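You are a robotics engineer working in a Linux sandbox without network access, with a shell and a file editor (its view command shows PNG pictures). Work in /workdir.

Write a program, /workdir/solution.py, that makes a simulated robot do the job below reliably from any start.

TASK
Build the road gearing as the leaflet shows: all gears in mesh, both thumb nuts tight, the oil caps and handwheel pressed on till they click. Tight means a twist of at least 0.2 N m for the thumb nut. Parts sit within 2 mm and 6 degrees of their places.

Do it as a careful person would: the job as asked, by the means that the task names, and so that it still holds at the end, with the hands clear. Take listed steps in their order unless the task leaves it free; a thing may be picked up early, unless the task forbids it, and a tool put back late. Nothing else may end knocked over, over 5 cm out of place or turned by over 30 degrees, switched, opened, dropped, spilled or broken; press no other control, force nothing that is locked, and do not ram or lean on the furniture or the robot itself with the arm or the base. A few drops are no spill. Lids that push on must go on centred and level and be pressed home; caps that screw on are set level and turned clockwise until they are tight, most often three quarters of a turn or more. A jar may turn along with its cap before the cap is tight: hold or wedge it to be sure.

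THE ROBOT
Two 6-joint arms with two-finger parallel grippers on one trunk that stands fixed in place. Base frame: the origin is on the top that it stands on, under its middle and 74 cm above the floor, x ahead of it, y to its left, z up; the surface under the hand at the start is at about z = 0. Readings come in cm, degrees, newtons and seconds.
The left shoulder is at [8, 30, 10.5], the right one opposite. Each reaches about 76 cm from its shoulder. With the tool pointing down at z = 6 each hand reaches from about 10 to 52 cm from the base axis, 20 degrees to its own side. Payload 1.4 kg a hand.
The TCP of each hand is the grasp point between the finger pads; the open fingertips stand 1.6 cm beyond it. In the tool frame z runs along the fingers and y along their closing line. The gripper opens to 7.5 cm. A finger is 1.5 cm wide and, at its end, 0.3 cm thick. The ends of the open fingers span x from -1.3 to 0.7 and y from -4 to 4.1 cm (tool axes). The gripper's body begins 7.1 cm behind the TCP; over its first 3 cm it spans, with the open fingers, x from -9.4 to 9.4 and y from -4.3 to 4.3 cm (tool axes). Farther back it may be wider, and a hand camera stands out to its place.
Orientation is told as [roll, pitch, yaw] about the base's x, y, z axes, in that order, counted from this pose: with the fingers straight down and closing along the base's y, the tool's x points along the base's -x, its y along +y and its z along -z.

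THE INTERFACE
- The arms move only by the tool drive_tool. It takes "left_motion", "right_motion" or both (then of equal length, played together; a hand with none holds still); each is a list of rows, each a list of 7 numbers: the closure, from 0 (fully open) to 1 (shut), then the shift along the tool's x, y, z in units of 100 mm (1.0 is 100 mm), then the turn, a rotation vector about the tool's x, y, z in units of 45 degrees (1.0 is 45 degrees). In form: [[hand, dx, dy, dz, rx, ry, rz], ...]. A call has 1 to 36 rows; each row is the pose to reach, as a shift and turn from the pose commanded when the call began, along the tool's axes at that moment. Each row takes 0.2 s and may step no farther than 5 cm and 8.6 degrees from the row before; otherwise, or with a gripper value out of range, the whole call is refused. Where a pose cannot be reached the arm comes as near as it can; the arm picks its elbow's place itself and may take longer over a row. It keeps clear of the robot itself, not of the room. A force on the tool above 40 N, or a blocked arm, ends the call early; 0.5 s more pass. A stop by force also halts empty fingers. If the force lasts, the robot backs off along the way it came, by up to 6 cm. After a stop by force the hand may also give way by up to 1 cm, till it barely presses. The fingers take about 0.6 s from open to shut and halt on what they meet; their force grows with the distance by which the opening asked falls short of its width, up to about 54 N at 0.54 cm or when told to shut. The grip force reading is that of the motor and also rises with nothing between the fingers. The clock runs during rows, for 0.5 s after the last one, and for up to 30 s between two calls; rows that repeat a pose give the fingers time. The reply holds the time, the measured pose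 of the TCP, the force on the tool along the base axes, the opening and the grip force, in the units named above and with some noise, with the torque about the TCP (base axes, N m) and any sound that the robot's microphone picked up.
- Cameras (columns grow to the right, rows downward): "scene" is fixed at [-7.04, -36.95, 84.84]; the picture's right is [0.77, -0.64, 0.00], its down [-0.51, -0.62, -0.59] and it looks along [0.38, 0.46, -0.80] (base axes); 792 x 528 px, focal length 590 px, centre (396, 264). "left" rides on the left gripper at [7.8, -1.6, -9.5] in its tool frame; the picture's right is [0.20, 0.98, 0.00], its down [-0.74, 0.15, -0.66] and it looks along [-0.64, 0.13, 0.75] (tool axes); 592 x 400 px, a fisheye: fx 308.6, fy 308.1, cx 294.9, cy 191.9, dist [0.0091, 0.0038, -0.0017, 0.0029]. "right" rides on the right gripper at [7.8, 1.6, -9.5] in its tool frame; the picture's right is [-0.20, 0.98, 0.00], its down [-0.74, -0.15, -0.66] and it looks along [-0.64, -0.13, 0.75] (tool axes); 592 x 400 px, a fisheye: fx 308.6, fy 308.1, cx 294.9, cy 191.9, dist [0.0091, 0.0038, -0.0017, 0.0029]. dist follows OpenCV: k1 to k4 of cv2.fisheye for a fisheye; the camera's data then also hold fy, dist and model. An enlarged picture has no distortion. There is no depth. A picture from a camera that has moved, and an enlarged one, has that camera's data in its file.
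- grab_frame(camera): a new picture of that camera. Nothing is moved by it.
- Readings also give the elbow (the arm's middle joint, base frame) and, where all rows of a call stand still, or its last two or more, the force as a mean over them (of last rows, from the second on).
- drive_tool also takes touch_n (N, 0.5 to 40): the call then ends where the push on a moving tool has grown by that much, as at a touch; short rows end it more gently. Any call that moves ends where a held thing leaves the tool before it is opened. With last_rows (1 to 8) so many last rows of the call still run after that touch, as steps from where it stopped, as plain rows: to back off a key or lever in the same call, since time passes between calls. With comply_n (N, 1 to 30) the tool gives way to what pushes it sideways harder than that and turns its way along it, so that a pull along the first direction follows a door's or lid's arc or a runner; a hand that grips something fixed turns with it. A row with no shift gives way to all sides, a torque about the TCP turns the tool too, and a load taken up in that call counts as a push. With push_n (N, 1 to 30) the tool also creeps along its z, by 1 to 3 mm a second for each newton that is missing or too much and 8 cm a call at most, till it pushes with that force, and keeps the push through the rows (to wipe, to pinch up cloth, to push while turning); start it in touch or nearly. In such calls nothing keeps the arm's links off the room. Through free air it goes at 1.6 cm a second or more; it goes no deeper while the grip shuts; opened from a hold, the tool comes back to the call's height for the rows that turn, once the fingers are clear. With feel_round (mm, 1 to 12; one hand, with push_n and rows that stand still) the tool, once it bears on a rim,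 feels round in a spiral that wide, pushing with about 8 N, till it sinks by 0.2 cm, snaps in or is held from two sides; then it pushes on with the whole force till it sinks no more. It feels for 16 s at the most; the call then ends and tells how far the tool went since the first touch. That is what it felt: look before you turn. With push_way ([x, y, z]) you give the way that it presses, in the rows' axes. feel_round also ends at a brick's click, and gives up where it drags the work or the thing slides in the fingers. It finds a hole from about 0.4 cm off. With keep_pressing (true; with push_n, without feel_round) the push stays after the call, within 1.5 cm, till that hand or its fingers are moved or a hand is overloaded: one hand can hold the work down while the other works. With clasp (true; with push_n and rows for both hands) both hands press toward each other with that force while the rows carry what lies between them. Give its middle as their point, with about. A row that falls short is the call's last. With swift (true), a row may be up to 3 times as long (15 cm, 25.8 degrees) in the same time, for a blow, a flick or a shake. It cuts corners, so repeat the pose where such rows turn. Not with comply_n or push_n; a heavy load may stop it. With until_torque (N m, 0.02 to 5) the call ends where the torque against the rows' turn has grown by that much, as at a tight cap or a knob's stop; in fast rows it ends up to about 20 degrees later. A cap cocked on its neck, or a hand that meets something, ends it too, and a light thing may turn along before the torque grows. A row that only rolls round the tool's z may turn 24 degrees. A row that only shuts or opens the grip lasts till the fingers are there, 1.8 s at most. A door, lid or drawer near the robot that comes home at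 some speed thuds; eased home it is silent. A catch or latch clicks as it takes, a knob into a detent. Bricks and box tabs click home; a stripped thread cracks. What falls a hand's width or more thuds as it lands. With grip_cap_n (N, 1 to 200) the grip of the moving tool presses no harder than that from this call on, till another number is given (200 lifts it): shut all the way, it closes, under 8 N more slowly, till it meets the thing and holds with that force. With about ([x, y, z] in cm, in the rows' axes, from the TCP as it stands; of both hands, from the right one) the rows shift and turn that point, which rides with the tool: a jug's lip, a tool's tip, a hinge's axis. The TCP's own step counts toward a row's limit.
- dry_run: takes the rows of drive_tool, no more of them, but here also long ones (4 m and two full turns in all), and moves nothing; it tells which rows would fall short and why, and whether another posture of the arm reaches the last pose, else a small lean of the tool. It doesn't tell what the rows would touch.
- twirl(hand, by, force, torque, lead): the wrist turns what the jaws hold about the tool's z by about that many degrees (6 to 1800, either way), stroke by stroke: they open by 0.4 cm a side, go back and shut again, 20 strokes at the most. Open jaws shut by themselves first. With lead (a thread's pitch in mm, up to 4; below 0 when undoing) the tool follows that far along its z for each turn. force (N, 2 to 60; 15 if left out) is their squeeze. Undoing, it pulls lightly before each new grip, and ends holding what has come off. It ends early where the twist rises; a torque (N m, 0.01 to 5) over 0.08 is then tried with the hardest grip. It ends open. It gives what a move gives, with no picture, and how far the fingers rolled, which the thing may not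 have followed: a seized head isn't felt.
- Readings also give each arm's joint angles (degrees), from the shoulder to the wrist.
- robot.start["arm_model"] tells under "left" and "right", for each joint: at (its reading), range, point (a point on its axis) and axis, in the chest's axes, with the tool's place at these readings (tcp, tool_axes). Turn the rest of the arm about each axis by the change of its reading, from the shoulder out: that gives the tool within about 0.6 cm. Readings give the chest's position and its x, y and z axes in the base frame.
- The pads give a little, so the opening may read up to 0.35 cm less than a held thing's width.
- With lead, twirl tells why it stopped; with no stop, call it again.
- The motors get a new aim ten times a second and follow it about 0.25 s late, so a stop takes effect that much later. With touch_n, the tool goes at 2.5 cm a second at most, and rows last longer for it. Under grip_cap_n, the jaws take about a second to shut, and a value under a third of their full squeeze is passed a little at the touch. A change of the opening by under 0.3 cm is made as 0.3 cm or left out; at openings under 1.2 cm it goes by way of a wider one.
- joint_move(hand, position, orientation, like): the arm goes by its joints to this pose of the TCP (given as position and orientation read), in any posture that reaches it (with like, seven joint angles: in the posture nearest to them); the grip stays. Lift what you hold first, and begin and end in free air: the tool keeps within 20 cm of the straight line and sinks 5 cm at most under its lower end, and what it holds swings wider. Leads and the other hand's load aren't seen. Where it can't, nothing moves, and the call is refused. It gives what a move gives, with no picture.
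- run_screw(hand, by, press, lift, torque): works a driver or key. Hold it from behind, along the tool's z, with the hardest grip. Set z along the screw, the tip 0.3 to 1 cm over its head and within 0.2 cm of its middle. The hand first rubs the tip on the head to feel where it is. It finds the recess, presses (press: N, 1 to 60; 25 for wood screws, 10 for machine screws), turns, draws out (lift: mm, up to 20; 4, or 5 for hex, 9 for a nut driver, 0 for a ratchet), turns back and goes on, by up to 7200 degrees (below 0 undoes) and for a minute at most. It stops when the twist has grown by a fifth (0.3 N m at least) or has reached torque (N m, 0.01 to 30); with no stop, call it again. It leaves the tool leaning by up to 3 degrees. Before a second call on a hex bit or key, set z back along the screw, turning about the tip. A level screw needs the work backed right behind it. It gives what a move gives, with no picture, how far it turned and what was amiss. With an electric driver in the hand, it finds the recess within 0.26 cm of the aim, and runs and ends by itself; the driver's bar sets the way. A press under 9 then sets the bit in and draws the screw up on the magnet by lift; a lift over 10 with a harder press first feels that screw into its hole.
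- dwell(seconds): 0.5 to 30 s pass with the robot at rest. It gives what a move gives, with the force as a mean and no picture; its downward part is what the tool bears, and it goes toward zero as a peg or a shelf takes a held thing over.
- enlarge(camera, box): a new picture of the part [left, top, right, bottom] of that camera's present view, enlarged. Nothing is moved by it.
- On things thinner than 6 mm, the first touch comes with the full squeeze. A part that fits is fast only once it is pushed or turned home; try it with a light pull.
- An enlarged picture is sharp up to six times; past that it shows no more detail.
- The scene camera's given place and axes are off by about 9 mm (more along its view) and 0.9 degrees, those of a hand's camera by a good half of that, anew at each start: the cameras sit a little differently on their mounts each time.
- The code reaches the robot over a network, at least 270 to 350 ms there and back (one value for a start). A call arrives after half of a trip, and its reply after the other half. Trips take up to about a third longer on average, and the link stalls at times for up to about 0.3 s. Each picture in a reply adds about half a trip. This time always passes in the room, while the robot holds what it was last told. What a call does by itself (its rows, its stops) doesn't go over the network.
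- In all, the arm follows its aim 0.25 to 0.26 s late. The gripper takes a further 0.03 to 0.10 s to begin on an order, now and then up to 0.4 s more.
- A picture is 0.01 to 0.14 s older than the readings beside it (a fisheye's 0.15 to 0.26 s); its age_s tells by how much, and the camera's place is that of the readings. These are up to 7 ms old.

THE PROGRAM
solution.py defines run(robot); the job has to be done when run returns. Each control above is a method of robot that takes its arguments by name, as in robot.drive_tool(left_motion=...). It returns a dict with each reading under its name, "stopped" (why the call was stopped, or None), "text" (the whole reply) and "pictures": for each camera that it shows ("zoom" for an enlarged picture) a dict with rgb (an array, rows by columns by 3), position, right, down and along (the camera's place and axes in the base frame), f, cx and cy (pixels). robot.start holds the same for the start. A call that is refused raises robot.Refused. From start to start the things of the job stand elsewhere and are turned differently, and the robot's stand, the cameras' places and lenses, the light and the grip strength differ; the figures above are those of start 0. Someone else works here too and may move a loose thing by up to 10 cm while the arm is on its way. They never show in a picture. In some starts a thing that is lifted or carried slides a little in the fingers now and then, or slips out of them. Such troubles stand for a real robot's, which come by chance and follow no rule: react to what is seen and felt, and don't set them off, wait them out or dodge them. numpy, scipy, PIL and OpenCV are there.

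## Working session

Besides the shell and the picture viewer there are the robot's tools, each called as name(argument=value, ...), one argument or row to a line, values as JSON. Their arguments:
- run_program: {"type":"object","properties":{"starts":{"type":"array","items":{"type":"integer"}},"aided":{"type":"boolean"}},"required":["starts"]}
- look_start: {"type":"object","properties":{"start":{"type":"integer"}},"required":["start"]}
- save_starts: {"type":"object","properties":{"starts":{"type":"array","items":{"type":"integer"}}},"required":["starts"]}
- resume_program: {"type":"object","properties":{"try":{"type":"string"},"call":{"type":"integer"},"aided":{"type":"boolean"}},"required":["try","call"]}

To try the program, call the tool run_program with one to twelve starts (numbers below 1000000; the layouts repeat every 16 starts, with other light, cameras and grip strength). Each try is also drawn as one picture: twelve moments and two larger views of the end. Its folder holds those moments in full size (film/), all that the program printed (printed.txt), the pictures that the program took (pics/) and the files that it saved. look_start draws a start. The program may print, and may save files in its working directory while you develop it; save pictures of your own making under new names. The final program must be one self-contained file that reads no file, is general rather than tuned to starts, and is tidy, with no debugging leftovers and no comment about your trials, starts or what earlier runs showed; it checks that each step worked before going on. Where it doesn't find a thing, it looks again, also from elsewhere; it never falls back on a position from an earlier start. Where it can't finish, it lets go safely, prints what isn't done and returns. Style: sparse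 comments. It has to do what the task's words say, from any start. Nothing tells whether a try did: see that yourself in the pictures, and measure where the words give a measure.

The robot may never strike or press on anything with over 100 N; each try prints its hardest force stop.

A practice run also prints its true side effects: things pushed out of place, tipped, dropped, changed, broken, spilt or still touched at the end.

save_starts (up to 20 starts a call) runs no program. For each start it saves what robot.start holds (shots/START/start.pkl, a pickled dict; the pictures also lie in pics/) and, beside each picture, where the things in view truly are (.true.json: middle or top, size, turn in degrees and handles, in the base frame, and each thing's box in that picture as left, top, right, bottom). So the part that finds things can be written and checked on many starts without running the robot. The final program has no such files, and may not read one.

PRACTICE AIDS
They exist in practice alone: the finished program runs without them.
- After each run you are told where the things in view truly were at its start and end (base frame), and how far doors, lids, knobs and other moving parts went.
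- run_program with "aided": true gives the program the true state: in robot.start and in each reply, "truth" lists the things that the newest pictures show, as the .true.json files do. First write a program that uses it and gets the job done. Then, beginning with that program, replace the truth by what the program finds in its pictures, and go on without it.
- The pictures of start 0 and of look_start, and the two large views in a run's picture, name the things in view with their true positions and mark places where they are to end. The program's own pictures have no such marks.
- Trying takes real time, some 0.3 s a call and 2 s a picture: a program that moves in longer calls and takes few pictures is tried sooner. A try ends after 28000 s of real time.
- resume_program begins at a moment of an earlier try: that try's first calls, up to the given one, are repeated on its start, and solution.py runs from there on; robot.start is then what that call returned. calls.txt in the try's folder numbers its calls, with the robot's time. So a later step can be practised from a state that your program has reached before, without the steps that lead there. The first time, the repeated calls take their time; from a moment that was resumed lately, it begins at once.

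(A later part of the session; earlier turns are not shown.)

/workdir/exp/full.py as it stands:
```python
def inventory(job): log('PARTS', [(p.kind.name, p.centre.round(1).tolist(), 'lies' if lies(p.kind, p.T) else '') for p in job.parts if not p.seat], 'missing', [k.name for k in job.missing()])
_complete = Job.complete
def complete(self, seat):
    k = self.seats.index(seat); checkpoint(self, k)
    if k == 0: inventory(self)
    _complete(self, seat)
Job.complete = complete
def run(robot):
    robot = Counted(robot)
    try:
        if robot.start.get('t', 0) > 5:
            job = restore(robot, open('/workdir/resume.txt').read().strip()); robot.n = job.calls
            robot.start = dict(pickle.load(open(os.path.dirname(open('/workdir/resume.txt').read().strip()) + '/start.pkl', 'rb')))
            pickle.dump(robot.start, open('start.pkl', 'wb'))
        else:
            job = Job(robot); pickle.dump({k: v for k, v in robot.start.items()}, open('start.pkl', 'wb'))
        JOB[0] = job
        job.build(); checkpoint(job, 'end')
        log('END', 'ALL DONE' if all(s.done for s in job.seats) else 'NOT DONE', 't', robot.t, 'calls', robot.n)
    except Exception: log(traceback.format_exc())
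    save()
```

```bash
cd /workdir && grep -v "^   #" runs/014_start3/log.txt | grep -n -i -E "tight|twist|stroke|seen|torque" | tail -42 | cut -c1-200; cat runs/017_start2/printed.txt | tail -20; ./lg 017_start0 12 200 | grep -E "tighten|placed|SCREW"; ./lg 017_start2 13 200 | grep -E "tighten"
```

```text
95:   stroke 0 total -115 at [-0.04, 0.02, 9.33] F [0.5, 0.4, 1.5] M [0.04, -0.02, 0.05] gap 2.67  t 712.2
96:     seen [0.07, -0.18, 9.29] [0.63, -0.0, 57.29]
97:   stroke 1 total -339 at [-0.03, -0.03, 9.27] F [0.8, -0.2, 0.3] M [-0.08, 0.03, 0.05] gap 2.67  t 735.1
98:     seen [0.03, -0.17, 9.21] [0.65, 0.05, 57.29]
99:   stroke 2 total -564 at [-0.05, -0.02, 9.14] F [0.2, -0.2, 1.6] M [-0.14, 0.21, -0.01] gap 2.67  t 757.0
100:     seen [0.03, -0.15, 9.11] [0.62, -0.05, 57.29]
101:   stroke 3 total -789 at [-0.06, -0.0, 9.0] F [-0.3, 0.1, 0.3] M [-0.09, 0.12, 0.03] gap 2.67  t 780.2
102:     seen [0.04, -0.14, 9.02] [0.59, 0.05, 57.29]
103:   stroke 4 total -1013 at [-0.02, -0.02, 8.89] F [-0.8, -0.5, 0.2] M [-0.05, 0.05, 0.04] gap 2.67  t 804.1
104:     seen [0.02, -0.15, 8.97] [0.6, 0.13, 57.29]
105:   stroke 5 total -1238 at [-0.08, 0.04, 8.9] F [-1.0, -0.7, -0.5] M [0.01, 0.05, 0.04] gap 2.67  t 825.8
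106:     seen [0.05, -0.16, 8.89] [0.55, 0.01, 57.29]
107:   stroke 6 total -1462 at [-0.05, -0.02, 8.71] F [-0.4, -0.2, 0.1] M [-0.02, -0.02, 0.07] gap 2.67  t 848.8
108:     seen [0.04, -0.15, 8.81] [0.67, 0.04, 57.29]
109:   stroke 7 total -1686 at [-0.1, -0.0, 8.68] F [-0.4, -1.3, -0.1] M [0.01, 0.08, 0.06] gap 2.67  t 871.1
110:     seen [0.05, -0.17, 8.73] [0.62, -0.03, 57.29]
111:   stroke 8 total -1911 at [-0.03, -0.03, 8.56] F [-0.7, -0.2, 0.8] M [-0.09, 0.07, 0.09] gap 2.67  t 894.4
112:     seen [0.02, -0.14, 8.69] [0.68, -0.1, 57.29]
113:   stroke 9 total -2135 at [-0.02, -0.01, 8.57] F [1.3, 0.7, 0.9] M [-0.05, 0.11, 0.05] gap 2.67  t 915.7
114:     seen [0.01, -0.14, 8.59] [0.64, 0.03, 57.29]
115:   stroke 10 total -2178 at [0.11, 0.01, 8.57] F [0.8, -0.1, -1.2] M [-0.08, 0.18, -0.09] gap 2.67 stopped in row 8 (right hand): the torque grew by the amount asked; the commanded pose is  t 931.
116:     seen [-0.06, -0.01, 8.54] [0.3, 0.16, 57.29]
117:   tighten 0 turn 2.3 grip 54.1 at [0.01, 0.05, 8.53] F [-0.2, -0.8, 0.3] M [0.28, -0.06, 0.25] gap 2.64  t 939.6
118:   tighten 1 turn 2.7 grip 53.9 at [0.05, 0.05, 8.54] F [0.8, -0.7, 1.1] M [0.25, -0.07, 0.37] gap 2.64  t 942.3
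119:   tighten 2 turn 2.7 grip 53.9 at [0.06, 0.07, 8.53] F [0.1, -1.1, -0.1] M [0.33, -0.07, 0.38] gap 2.67  t 944.9
120:   tighten 3 turn 1.6 grip 54.1 at [0.1, 0.01, 8.52] F [0.6, -0.6, 0.9] M [0.12, -0.02, 0.2] gap 2.67  t 947.5
121:   tighten 4 turn 2.0 grip 54.6 at [0.05, 0.02, 8.53] F [1.3, 0.6, 0.0] M [-0.11, 0.04, 0.17] gap 2.64  t 950.1
122:   tighten 5 turn 2.1 grip 53.8 at [0.06, 0.0, 8.53] F [0.7, 0.1, -0.1] M [0.05, -0.01, 0.24] gap 2.64  t 952.8
123:   tighten 6 turn 2.8 grip 54.0 at [0.08, 0.01, 8.53] F [1.3, 0.5, 0.7] M [-0.02, -0.01, 0.33] gap 2.67  t 955.4
124:   tighten 7 turn 3.6 grip 54.0 at [0.07, 0.02, 8.53] F [0.5, -2.4, 0.3] M [0.25, -0.17, 0.43] gap 2.67  t 958.0
#142 #143   placed [-0.03, -0.05, -0.1] tilt 1.25 0.61
SCREW left 240.0 slant 0.0 t 739.9
  tighten [0.14, -0.06, 0.22] 53.9
  tighten [0.04, -0.03, 0.32] 54.2
  tighten [0.03, 0.0, 0.33] 54.1
  tighten [0.1, -0.04, 0.41] 54.5
#145 #146   placed [0.02, 0.01, -0.77] tilt 0.33 0.68
#153 #154   placed [0.06, -0.01, 0.18] tilt 1.57 0.58
SCREW left 215.0 slant 6.0 t 1025.7
  tighten [0.07, -0.14, 0.35] 53.9
  tighten [0.16, -0.2, 0.4] 53.5
#156 #157   placed [-0.08, -0.08, -0.48] tilt 0.32 0.68
#164 #165   placed [-0.11, 0.03, 0.15] tilt 0.19 0.63
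#167 #168   placed [-0.01, 0.09, -0.03] tilt 0.23 0.56
#178 #179   placed [0.01, -0.02, -0.05] tilt 0.26 0.72
#181 #182   placed [-0.02, 0.01, -0.09] tilt 0.28 0.71
#189 #190   placed [0.05, 0.04, 0.1] tilt 0.63 0.69
#192 #193   placed [0.02, -0.02, -0.18] tilt 0.25 0.71
  tighten [-0.01, -0.08, 0.09] 50.6
  tighten [-0.03, 0.05, 0.13] 49.8
  tighten [-0.02, -0.03, 0.24] 49.2
  tighten [0.1, 0.08, 0.29] 50.5
  tighten [-0.02, -0.03, 0.37] 49.7
  tighten [0.03, 0.03, 0.32] 49.8
  tighten [0.02, 0.01, 0.29] 49.9
  tighten [0.07, 0.05, 0.18] 50.7
```

```bash
cd /workdir && wc -l src/*.py exp/devlib.py exp/full.py
```

```text
   126 src/10_math.py
    43 src/20_kin.py
    96 src/25_solid.py
   204 src/30_view.py
    52 src/40_bed.py
   223 src/45_parts.py
   256 src/50_arm.py
   193 src/55_plan.py
    66 src/57_chart.py
   246 src/58_bench.py
   533 src/60_hands.py
   313 src/70_job.py
    48 src/base0.py
    62 src/cam.py
    56 src/kin0.py
    55 exp/devlib.py
    21 exp/full.py
  2593 total
```

```bash
cd /workdir && cat src/10_math.py src/20_kin.py src/25_solid.py
```

```text
"""Builds the road gearing of the leaflet with two arms and their hand cameras.

Lengths are in cm. The world frame lies on the table under the middle of the bed plate,
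with y along the row of bushes toward the pinion end.
"""
import contextlib
import copy
import functools
import itertools
from dataclasses import dataclass

import cv2
import numpy as np
from scipy.ndimage import gaussian_filter1d
from scipy.sparse.csgraph import dijkstra
from scipy.spatial.transform import Rotation

cv2.setNumThreads(1)
EX, EY, EZ = np.eye(3)
DOWN = np.diag([-1.0, 1.0, -1.0])
DEG = np.pi / 180


class Trouble(Exception):
    """A step did not work."""


# ---------------------------------------------------------------- geometry

def norm(v):
    return np.linalg.norm(v, axis=-1)


def unit(v):
    v = np.asarray(v, float)
    return v / np.maximum(norm(v), 1e-12)[..., None]


def rot(v):
    v = np.asarray(v, float)
    if v.ndim == 1:
        return cv2.Rodrigues(v)[0]
    return Rotation.from_rotvec(v.reshape(-1, 3)).as_matrix().reshape(v.shape + (3,))


def spin(axis, angle):
    return rot(np.multiply.outer(angle, axis))


def rotvec(R):
    return Rotation.from_matrix(R).as_rotvec()


def pose(R=np.eye(3), p=(0, 0, 0)):
    R, p = np.asarray(R, float), np.asarray(p, float)
    T = np.zeros(np.broadcast_shapes(R.shape[:-2], p.shape[:-1]) + (4, 4))
    T[..., :3, :3], T[..., :3, 3], T[..., 3, 3] = R, p, 1
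    return T


def inv(T):
    R = np.swapaxes(T[..., :3, :3], -1, -2)
    return pose(R, -(R @ T[..., :3, 3:])[..., 0])


def apply(T, X):
    X = np.asarray(X, float)
    if X.ndim == 1:
        return T[..., :3, :3] @ X + T[..., :3, 3]
    return X @ np.swapaxes(T[..., :3, :3], -1, -2) + T[..., None, :3, 3]


def twist(d):
    d = np.asarray(d, float)
    return pose(rot(d[..., 3:]), d[..., :3])


def untwist(T):
    return np.concatenate([T[..., :3, 3], rotvec(T[..., :3, :3])], -1)


def shifted(T, v):
    return pose(p=v) @ T


def turned(T, about, axis, angle):
    return pose(p=about) @ pose(spin(axis, angle)) @ pose(p=-np.asarray(about, float)) @ T


def aligning(a, b):
    c = np.cross(a, b)
    s = norm(c)
    if s < 1e-9:
        return np.eye(3) if np.dot(a, b) > 0 else spin(unit(np.cross(a, [0.6, 0.8, 0.0])), np.pi)
    return rot(c / s * np.arctan2(s, np.dot(a, b)))


def angle_between(a, b):
    return np.arccos(np.clip(np.dot(unit(a), unit(b)), -1, 1))


def wrap(a, period=2 * np.pi):
    return (a + period / 2) % period - period / 2


def heading(v):
    return np.arctan2(v[..., 1], v[..., 0])


def ring(a):
    return np.stack([np.cos(a), np.sin(a), np.zeros_like(a)], -1)


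def around(n):
    return np.arange(n) * (2 * np.pi / n)


def grid(*axes):
    return np.stack(np.meshgrid(*axes, indexing='ij'), -1).reshape(-1, len(axes))


def tool_pose(p, yaw, pitch=0.0):
    """Fingers down, then pitched about their closing line (below 0: the camera goes lower)."""
    return pose(spin(EZ, yaw) @ spin(EY, pitch) @ DOWN, p)


# ---------------------------------------------------------------- kinematics

UPPER, FORE, BEND, WRIST, SHOULDER = 26.4, 25.224, 13.76 * DEG, 7.4, 2.0
TCP = np.array([4.4, 0.0, 16.63])


def joints_to_pose(q):
    """Tool pose in the frame of the arm's first joint."""
    q0, q1, q2, q3, q4, q5 = np.moveaxis(np.asarray(q, float), -1, 0)
    a, b = q1 + q2 - BEND, q1 + q2 + q3
    r = SHOULDER + UPPER * np.sin(q1) + FORE * np.sin(a) + WRIST * np.sin(b)
    z = UPPER * np.cos(q1) + FORE * np.cos(a) + WRIST * np.cos(b)
    R = spin(EZ, q0) @ spin(EY, b - np.pi) @ spin(EX, q4) @ spin(EZ, q5) @ DOWN
    return pose(R, np.stack([r * np.cos(q0), r * np.sin(q0), z], -1) + R @ TCP)


def pose_to_joints(T):
    W = T[..., :3, 3] - T[..., :3, :3] @ TCP
    q0 = heading(W)
    R = spin(EZ, -q0) @ T[..., :3, :3] @ DOWN
    b = np.arctan2(R[..., 0, 2], R[..., 2, 2])
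    q4 = -np.arcsin(np.clip(R[..., 1, 2], -1, 1))
    q5 = np.arctan2(R[..., 1, 0], R[..., 1, 1])
    r, z = norm(W[..., :2]) - SHOULDER + WRIST * np.sin(b), W[..., 2] + WRIST * np.cos(b)
    c = (r * r + z * z - UPPER ** 2 - FORE ** 2) / (2 * UPPER * FORE)
    e = np.arccos(np.where(np.abs(c) < 1, c, np.nan))
    q1 = np.arctan2(r, z) - np.arctan2(FORE * np.sin(e), UPPER + FORE * np.cos(e))
    return np.stack([q0, q1, e + BEND, b + np.pi - q1 - e - BEND, q4, q5], -1)


def limb_points(q):
    """Points along the upper arm, the forearm and the wrist."""
    q0, q1, q2, q3 = np.moveaxis(np.asarray(q, float), -1, 0)[:4]
    out, points = ring(q0), []
    p = SHOULDER * out
    for angle, length, marks in ((q1, UPPER, (0.6, 0.8, 1)), (q1 + q2 - BEND, FORE, (0.2, 0.4, 0.6, 0.8, 1)),
                                 (q1 + q2 + q3, WRIST, (0.5, 1))):
        link = length * (np.sin(angle)[..., None] * out + np.cos(angle)[..., None] * EZ)
        points += [p + m * link for m in marks]
        p = p + link
    return np.stack(points, -2)


# ---------------------------------------------------------------- solids

def slab(middle, half, corner=0.0):
    """An upright box with rounded corners, as a row of a Solid."""
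    return pose(p=middle), np.array([*half, corner], float)


def drum(radius, low, high, x=0.0, y=0.0):
    return slab([x, y, (low + high) / 2], [radius, radius, (high - low) / 2], radius)


class Solid:
    """A union of slabs."""

    def __init__(self, slabs):
        self.slabs = list(slabs)
        self.T = np.array([s[0] for s in self.slabs]).reshape(-1, 4, 4)
        self.size = np.array([s[1] for s in self.slabs]).reshape(-1, 4)

    def __add__(self, other):
        return Solid(self.slabs + other.slabs)

    def at(self, T):
        return Solid(zip(T @ self.T, self.size))

    def widened(self, by):
        return Solid(zip(self.T, np.maximum(self.size + by * np.array([1, 1, 0, 1]), 0)))

    def corners(self):
        for T, (x, y, z, r) in zip(self.T, self.size):
            n = ring(around(12) + 0.26)
            rim = np.sign(n) * [x - r, y - r, 0] + 1.03 * r * n
            yield apply(T, np.concatenate([rim - z * EZ, rim + z * EZ]))

    def distance(self, X, far=6.0):
        """Signed distance of the points X, up to far."""
        P = np.asarray(X, np.float32).reshape(-1, 3).T.copy()
        out = np.full(P.shape[1], far, np.float32)
        reach = (np.abs(self.T[:, :3, :3]) @ self.size[:, :3, None])[..., 0] + far
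        low, high = self.T[:, :3, 3] - reach, self.T[:, :3, 3] + reach
        for k in np.flatnonzero((low < P.max(1)).all(1) & (high > P.min(1)).all(1)):
            near = np.flatnonzero((P[2] < high[k, 2]) & (P[1] > low[k, 1]) & (P[1] < high[k, 1])
                                  & (P[0] > low[k, 0]) & (P[0] < high[k, 0]))
            T, (x, y, z, r) = self.T[k].astype(np.float32), self.size[k].astype(np.float32)
            a, b, c = np.abs(T[:3, :3].T @ (P[:, near] - T[:3, 3:]))
            out[near] = np.minimum(out[near], corner_distance(corner_distance(a - x + r, b - y + r) - r, c - z))
        return out.reshape(np.shape(X)[:-1])


def corner_distance(a, b):
    return np.sqrt(np.maximum(a, 0) ** 2 + np.maximum(b, 0) ** 2) + np.minimum(np.maximum(a, b), 0)


# ---------------------------------------------------------------- the hand, in the tool frame

FULL_GAP, TIP, FRONT = 7.5, 1.6, 0.63


def finger_back(z):
    return np.interp(z, [-5.4, -4.8, -3.7, -2, 0, TIP], [-9.6, -7.5, -5.6, -3.7, -1.9, -0.55])


def finger_thickness(z):
    return np.interp(z, [-4.8, -3.5, -1.18, 1.5], [2.25, 1.75, 0.772, 0.29])


def in_fingers(X, gap, margin):
    x, y, z = X[..., 0], np.abs(X[..., 1]) - gap / 2, X[..., 2]
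    return ((z < TIP + margin) & (x < FRONT + margin) & (x > finger_back(z) - margin)
            & ((y > -margin) | (z < -6.3)) & (y < finger_thickness(z) + margin))


def hand_hulls(gap):
    """Convex pieces that cover what the hand's camera sees of the hand."""
    for side in (-1, 1):
        for levels in ((TIP, -1.2), (-1.2, -3.7), (-3.7, -5.4, -6.6)):
            yield np.array([[x, side * (gap / 2 + t), z] for z in levels
                            for x in (FRONT, finger_back(z)) for t in (0, finger_thickness(z))])
    yield grid([-9.6, 1.0], np.linspace(-6.5, 6.5, 5), [-6.3, -9.0])


def hand_balls(gap):
    """Rows of x, y, z and radius that fill the fingers, the gripper's body and the camera."""
    balls = []
    for z in (1.45, 1.0, 0.5, 0.0, -0.6, -1.3, -2.1, -3.0, -4.0, -5.0, -6.0):
        r = finger_thickness(z) / 2
        a, b = finger_back(z + 0.7 * r) + r, FRONT - r
        xs = np.linspace(a, b, int((b - a) / max(0.45, 1.4 * r)) + 2)
        balls.append(grid(xs, [-gap / 2 - r, gap / 2 + r], [z], [r]))
    balls.append(grid(np.linspace(-8.4, -0.6, 5), np.linspace(-3.2, 3.2, 4), [-7.9], [1.4]))
    balls.append(grid([-4.4], [0], [-11.5, -14, -17], [3.6]))
    balls.append(grid([1, 3, 5], [0], [-11.5], [1.6]))
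    balls.append(grid([8.3], [-1.3, 1.3], [-10.2], [2.0]))
    return np.concatenate(balls)
```

```bash
cd /workdir && cat src/30_view.py src/40_bed.py
```

```text
# ---------------------------------------------------------------- pictures

class View:
    """A picture with its lens model; T is the camera's pose in the world."""

    def __init__(self, pic, arm=None):
        self.img, self.arm = np.asarray(pic['rgb'], np.float32), arm
        self.h, self.w = self.img.shape[:2]
        u, _, vt = np.linalg.svd(np.array([pic['right'], pic['down'], pic['along']], float).T)
        self.read = self.T = pose(u @ vt, pic['position'])
        self.f = np.array([pic['f'], pic.get('fy', pic['f'])], float)
        self.k = np.array(pic['dist'], float) if pic.get('model') == 'fisheye' else None
        self.c = np.array([pic['cx'], pic['cy']], float) - 0.5
        self.hidden = np.zeros((self.h, self.w), np.uint8)
        self.tensors = {}

    def pixels(self, P):
        if self.k is None:
            return self.c + self.f * P[..., :2] / np.maximum(P[..., 2:], 0.3)
        r = np.maximum(norm(P[..., :2]), 1e-9)
        a = np.arctan2(r, P[..., 2])
        s, k = np.minimum(a * a, 1.7), self.k
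        d = a * (1 + s * (k[0] + s * (k[1] + s * (k[2] + s * k[3]))))
        return self.c + self.f * P[..., :2] * (d / r)[..., None]

    def project(self, X):
        return self.pixels(apply(inv(self.T), X))

    def rays(self, uv):
        q = (np.asarray(uv, float) - self.c) / self.f
        if self.k is None:
            return unit(np.concatenate([q, np.ones_like(q[..., :1])], -1)) @ self.T[:3, :3].T
        d = np.maximum(norm(q), 1e-9)
        a, k = d, self.k
        for _ in range(5):
            s = a * a
            a = d / (1 + s * (k[0] + s * (k[1] + s * (k[2] + s * k[3]))))
        return np.concatenate([q * (np.sin(a) / d)[..., None], np.cos(a)[..., None]], -1) @ self.T[:3, :3].T

    def on_plane(self, uv, z):
        d = self.rays(uv)
        return self.T[:3, 3] + d * ((z - self.T[2, 3]) / np.minimum(d[..., 2:], -1e-3))

    def scale(self, X):
        """Pixels per cm at X."""
        P = apply(inv(self.T), X)
        return self.f[0] / (norm(P) if self.k is not None else max(P[2], 1.0))

    def sample(self, uv, img=None):
        img = self.img if img is None else img
        flat = np.asarray(uv, np.float32).reshape(-1, 2)
        padded = np.concatenate([flat, np.zeros((-len(flat) % 512 + 512, 2), np.float32)]).reshape(-1, 512, 2)
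        out = cv2.remap(img, padded, None, cv2.INTER_LINEAR, borderMode=cv2.BORDER_REPLICATE)
        return out.reshape((-1,) + img.shape[2:])[:len(flat)].reshape(np.shape(uv)[:-1] + img.shape[2:])

    def inside(self, uv, margin=2):
        return np.all((uv > margin) & (uv < np.array([self.w, self.h]) - 1 - margin), -1)

    def shows(self, uv, margin=2):
        return self.inside(uv, margin) & (self.sample(uv, self.hidden) == 0)

    def paint(self, mask, X, grow=0, value=1):
        """Marks the convex hull of the world points X."""
        P = apply(inv(self.T), X)
        P = P[P[:, 2] > 0.5]
        if len(P) > 2:
            hull = cv2.convexHull(np.clip(self.pixels(P), -4000, 4000).round().astype(np.int32))
            cv2.fillConvexPoly(mask, hull, value)
            if grow >= 1:
                cv2.polylines(mask, [hull], True, value, int(2 * grow))

    def cover(self, solid, grow=0):
        """The mask of the pixels that a solid covers."""
        mask = np.zeros((self.h, self.w), np.uint8)
        for X in solid.corners():
            self.paint(mask, X, grow)
        return mask

    def tensor(self, sigma):
        """Colour edge strength and direction as a doubled-angle vector."""
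        sigma = 0.7 * 1.4 ** round(np.log(max(sigma, 0.7) / 0.7) / np.log(1.4))
        if sigma not in self.tensors:
            img = cv2.GaussianBlur(np.sqrt(self.img + 8), (0, 0), sigma)
            gx, gy = (cv2.Sobel(img, cv2.CV_32F, *d, scale=sigma / 8) for d in ((1, 0), (0, 1)))
            t = np.stack([(gx * gx - gy * gy).sum(2), 2 * (gx * gy).sum(2)], 2)
            m = np.sqrt(norm(t))[..., None] + 1e-6
            self.tensors[sigma] = t / (m * (m + EDGE_LEVEL)) * (self.hidden == 0)[..., None]
        return self.tensors[sigma]


EDGE_LEVEL = 0.25


@dataclass
class Contour:
    """Points on a body's edges, their tangents, and (if known) the colour mix that falls across each."""
    X: np.ndarray
    D: np.ndarray
    mix: np.ndarray = None
    check: object = None


def image_normals(view, M, c):
    uv = view.pixels(apply(M, c.X))
    t = unit(view.pixels(apply(M, c.X + 0.01 * c.D)) - uv)
    return uv, np.stack([-t[:, 1], t[:, 0]], 1)


def trace(view, uv, n, reach, mix=None):
    """Offset along n and strength of the best edge near each point."""
    step = 0.5 if reach < 10 else 1.0
    s = np.arange(-np.ceil(reach) - 3, np.ceil(reach) + 3.01, step)
    line, t = uv[:, None] + s[None, :, None] * n[:, None], n[:, None, ::-1] * [1, -1]
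    colours = sum(view.sample(line + k * t) for k in (-1.2, 0, 1.2)) / 3
    slope = gaussian_filter1d(colours, max(0.9, reach / 8) / step, axis=1, order=1) / step
    g = norm(slope) if mix is None else -(slope * mix[:, None]).sum(2)
    peak = np.zeros_like(g, bool)
    peak[:, 1:-1] = (g[:, 1:-1] >= g[:, :-2]) & (g[:, 1:-1] >= g[:, 2:]) & (np.abs(s[1:-1]) <= reach)
    merit = np.where(peak, np.maximum(g, 0) ** (0.6 if mix is None else 1) * np.exp(-0.7 * (s / reach) ** 2), 0)
    i, k = np.clip(merit.argmax(1), 1, len(s) - 2), np.arange(len(g))
    a, b, c = g[k, i - 1], g[k, i], g[k, i + 1]
    sub = np.clip(0.5 * (a - c) / np.minimum(a - 2 * b + c, -1e-9), -1, 1)
    return s[i] + sub * step, np.where(merit[k, i] > 0, b, 0)


@dataclass
class Fit:
    T: np.ndarray
    cov: np.ndarray
    support: float
    count: int
    score: float = 0.0


def refine(view, T, frame, cov, contour, reaches, prior=None, noise=1.0):
    """Moves the body at world pose T till its edges meet the picture's; cov is of a twist in frame."""
    C, F = inv(view.T) @ frame, inv(frame) @ (T if prior is None else prior)
    d, info = untwist(inv(frame) @ T @ inv(F)), np.linalg.inv(cov)
    H, support, count = info, 0.0, 0
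    for reach in reaches:
        M = C @ twist(d) @ F
        c = contour(view.T @ M)
        uv, n = image_normals(view, M, c)
        seen = view.shows(uv, reach / 2 + 2)
        if seen.sum() < 6:
            return Fit(T, cov, 0.0, 0)
        X, uv, n = c.X[seen], uv[seen], n[seen]
        offset, strength = trace(view, uv, n, reach, None if c.mix is None else c.mix[seen])
        found = uv + offset[:, None] * n
        weight = np.clip((strength - 1.0) / (strength + 3.0), 0, 1) * view.shows(found)
        if c.check:
            weight = weight * c.check(view, found, n, seen)
        width = max(0.22 * reach, 0.4)
        for _ in range(4):
            steps = d + np.vstack([np.zeros(6), 1e-4 * np.eye(6)])
            e = ((view.pixels(apply(C @ twist(steps) @ F, X)) - found) * n).sum(-1)
            J, e = (e[1:] - e[0]).T / 1e-4, e[0]
            w = weight / (1 + (e / width) ** 2) ** 1.5 / max(noise, width) ** 2
            H = J.T @ (J * w[:, None]) + info
            d = d - np.linalg.solve(H, J.T @ (w * e) + info @ d)
        good = (weight > 0.2) & (np.abs(e) < max(0.45 * reach, 0.8))
        support, count = good.mean(), good.sum()
    return Fit(frame @ twist(d) @ F, np.linalg.inv(H), support, count)


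def edge_scores(view, poses, c, sigma):
    """How well the contour lies on edges, for each of the similar world poses."""
    M = inv(view.T) @ poses
    _, n = image_normals(view, M[len(M) // 2], c)
    uv = view.pixels(apply(M, c.X))
    doubled = np.stack([n[:, 0] ** 2 - n[:, 1] ** 2, 2 * n[:, 0] * n[:, 1]], 1)
    value = (view.sample(uv, view.tensor(sigma)) * doubled).sum(-1)
    seen = view.shows(uv)
    return (value * seen).sum(1) / (seen.sum(1) + 0.15 * len(n) + 1)


def scatter(n):
    """Evenly spread points in the cube from -1 to 1 of seven dimensions, the middle one at the centre."""
    k = np.arange(n)[:, None] - n // 2
    return (0.5 + k * [0.8191725, 0.6710436, 0.4142136, 0.7320508, 0.2360680, 0.5497005, 0.6457513]) % 1 * 2 - 1


def search(view, T, frame, c, span, count=500, roll=0.0, keep=4):
    """The pose where the contour fits best, within twists of up to span in frame and a roll about its own z."""
    F, size = inv(frame) @ T, view.scale(frame[:3, 3])
    lever = np.sqrt((norm(apply(F, c.X)) ** 2).mean())
    gain = size * np.array([1, 1, 1, lever, lever, lever, norm(c.X[:, :2]).mean()])
    seeds, span = np.zeros((1, 7)), np.append(span, roll)
    for _ in range(4):
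        widths = np.sort(2 * span * gain)[::-1]
        step = max((widths[:n].prod() / (count / len(seeds))) ** (1 / n) for n in (1, 2, 3, 4))
        d = (seeds[:, None] + scatter(count // len(seeds)) * span).reshape(-1, 7)
        poses = frame @ twist(d[:, :6]) @ F @ pose(spin(EZ, d[:, 6]))
        scores = edge_scores(view, poses, c, max(0.45 * step, 1.0))
        best, span, seeds = poses[scores.argmax()], np.minimum(span, 1.1 * step / gain), []
        if step < max(2.5, 0.05 * size):
            break
        for _ in range(keep):
            seeds.append(d[scores.argmax()])
            scores = np.where((np.abs(d - seeds[-1]) <= span + 1e-9).all(1), -9, scores)
        seeds = np.array(seeds)
    return best


# ---------------------------------------------------------------- the bed

PLATE = np.array([4.585, 14.95, 2.6])
BUSH_Y = 0.495 + 5.1 * np.array([1.5, 0.5, -0.5, -1.5])
BUSH_TOP = PLATE[2] + 0.99
STUD_Y, STUD_TOP = (12.46, -12.66), 9.54
BOLTS = grid([-3.587, 3.587], [-13.95, 13.95], [PLATE[2] + 0.39])


def redness(c):
    return (c[..., 0] - c[..., 1]) / (c.sum(-1) + 30)


def bed_contour(view, fine=True):
    def contour(T):
        X, N = [], []
        for normal, n in ((EX, 70), (-EX, 70), (EY, 26), (-EY, 26)):
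            along = np.abs(normal[[1, 0, 2]])
            X.append((normal + EZ + np.linspace(-0.96, 0.96, n)[:, None] * along) * PLATE)
            N.append(np.tile(normal, (n, 1)))
        rim = sum(map(len, X))
        if fine:
            for centres, r, n in ((grid([0], BUSH_Y, [BUSH_TOP]), 1.185, 28), (BOLTS, 0.528, 18)):
                X += [c + r * ring(around(n)) for c in centres]
                N += [ring(around(n))] * len(centres)
        X, N = np.concatenate(X), np.concatenate(N)
        c = Contour(X, np.cross(EZ, N))
        M = inv(view.T) @ T
        uv, n = image_normals(view, M, c)
        side = ((view.pixels(apply(M, X - 0.45 * EZ)) - uv) * n).sum(1)
        plate = np.arange(len(X)) < rim
        mix = np.where(plate[:, None], np.where((side[:, None] > 0) & fine, EX, EX - 1.3 * EY), EY)
        keep = ~plate | (side < 0.2) | (side > 1.5) | (not fine)
        plate = plate[keep]

        def check(v, found, normal, seen):
            inner, outer = v.sample(found - 2.5 * normal), v.sample(found + 2.5 * normal)
            return np.where(plate[seen], (redness(inner) > 0.15) & (redness(v.sample(found - 6 * normal)) > 0.15)
                            & (outer[:, 0] > 1.05 * outer[:, 2]), redness(outer) > 0.1)
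        return Contour(X[keep], c.D[keep], mix[keep], check)
    return contour


def sight_bed(view, cov, reaches, T=np.eye(4)):
    """The view's true pose by the bed plate, which seems to be near T; cov is of a twist in the camera's frame."""
    start, coarse = view.T, [r for r in reaches if r > 8]
    T = refine(view, T, start, cov, bed_contour(view, False), coarse).T
    fit = refine(view, T, start, cov, bed_contour(view), reaches[len(coarse):], prior=np.eye(4), noise=0.7)
    fit.T = inv(fit.T) @ start
    return fit
```

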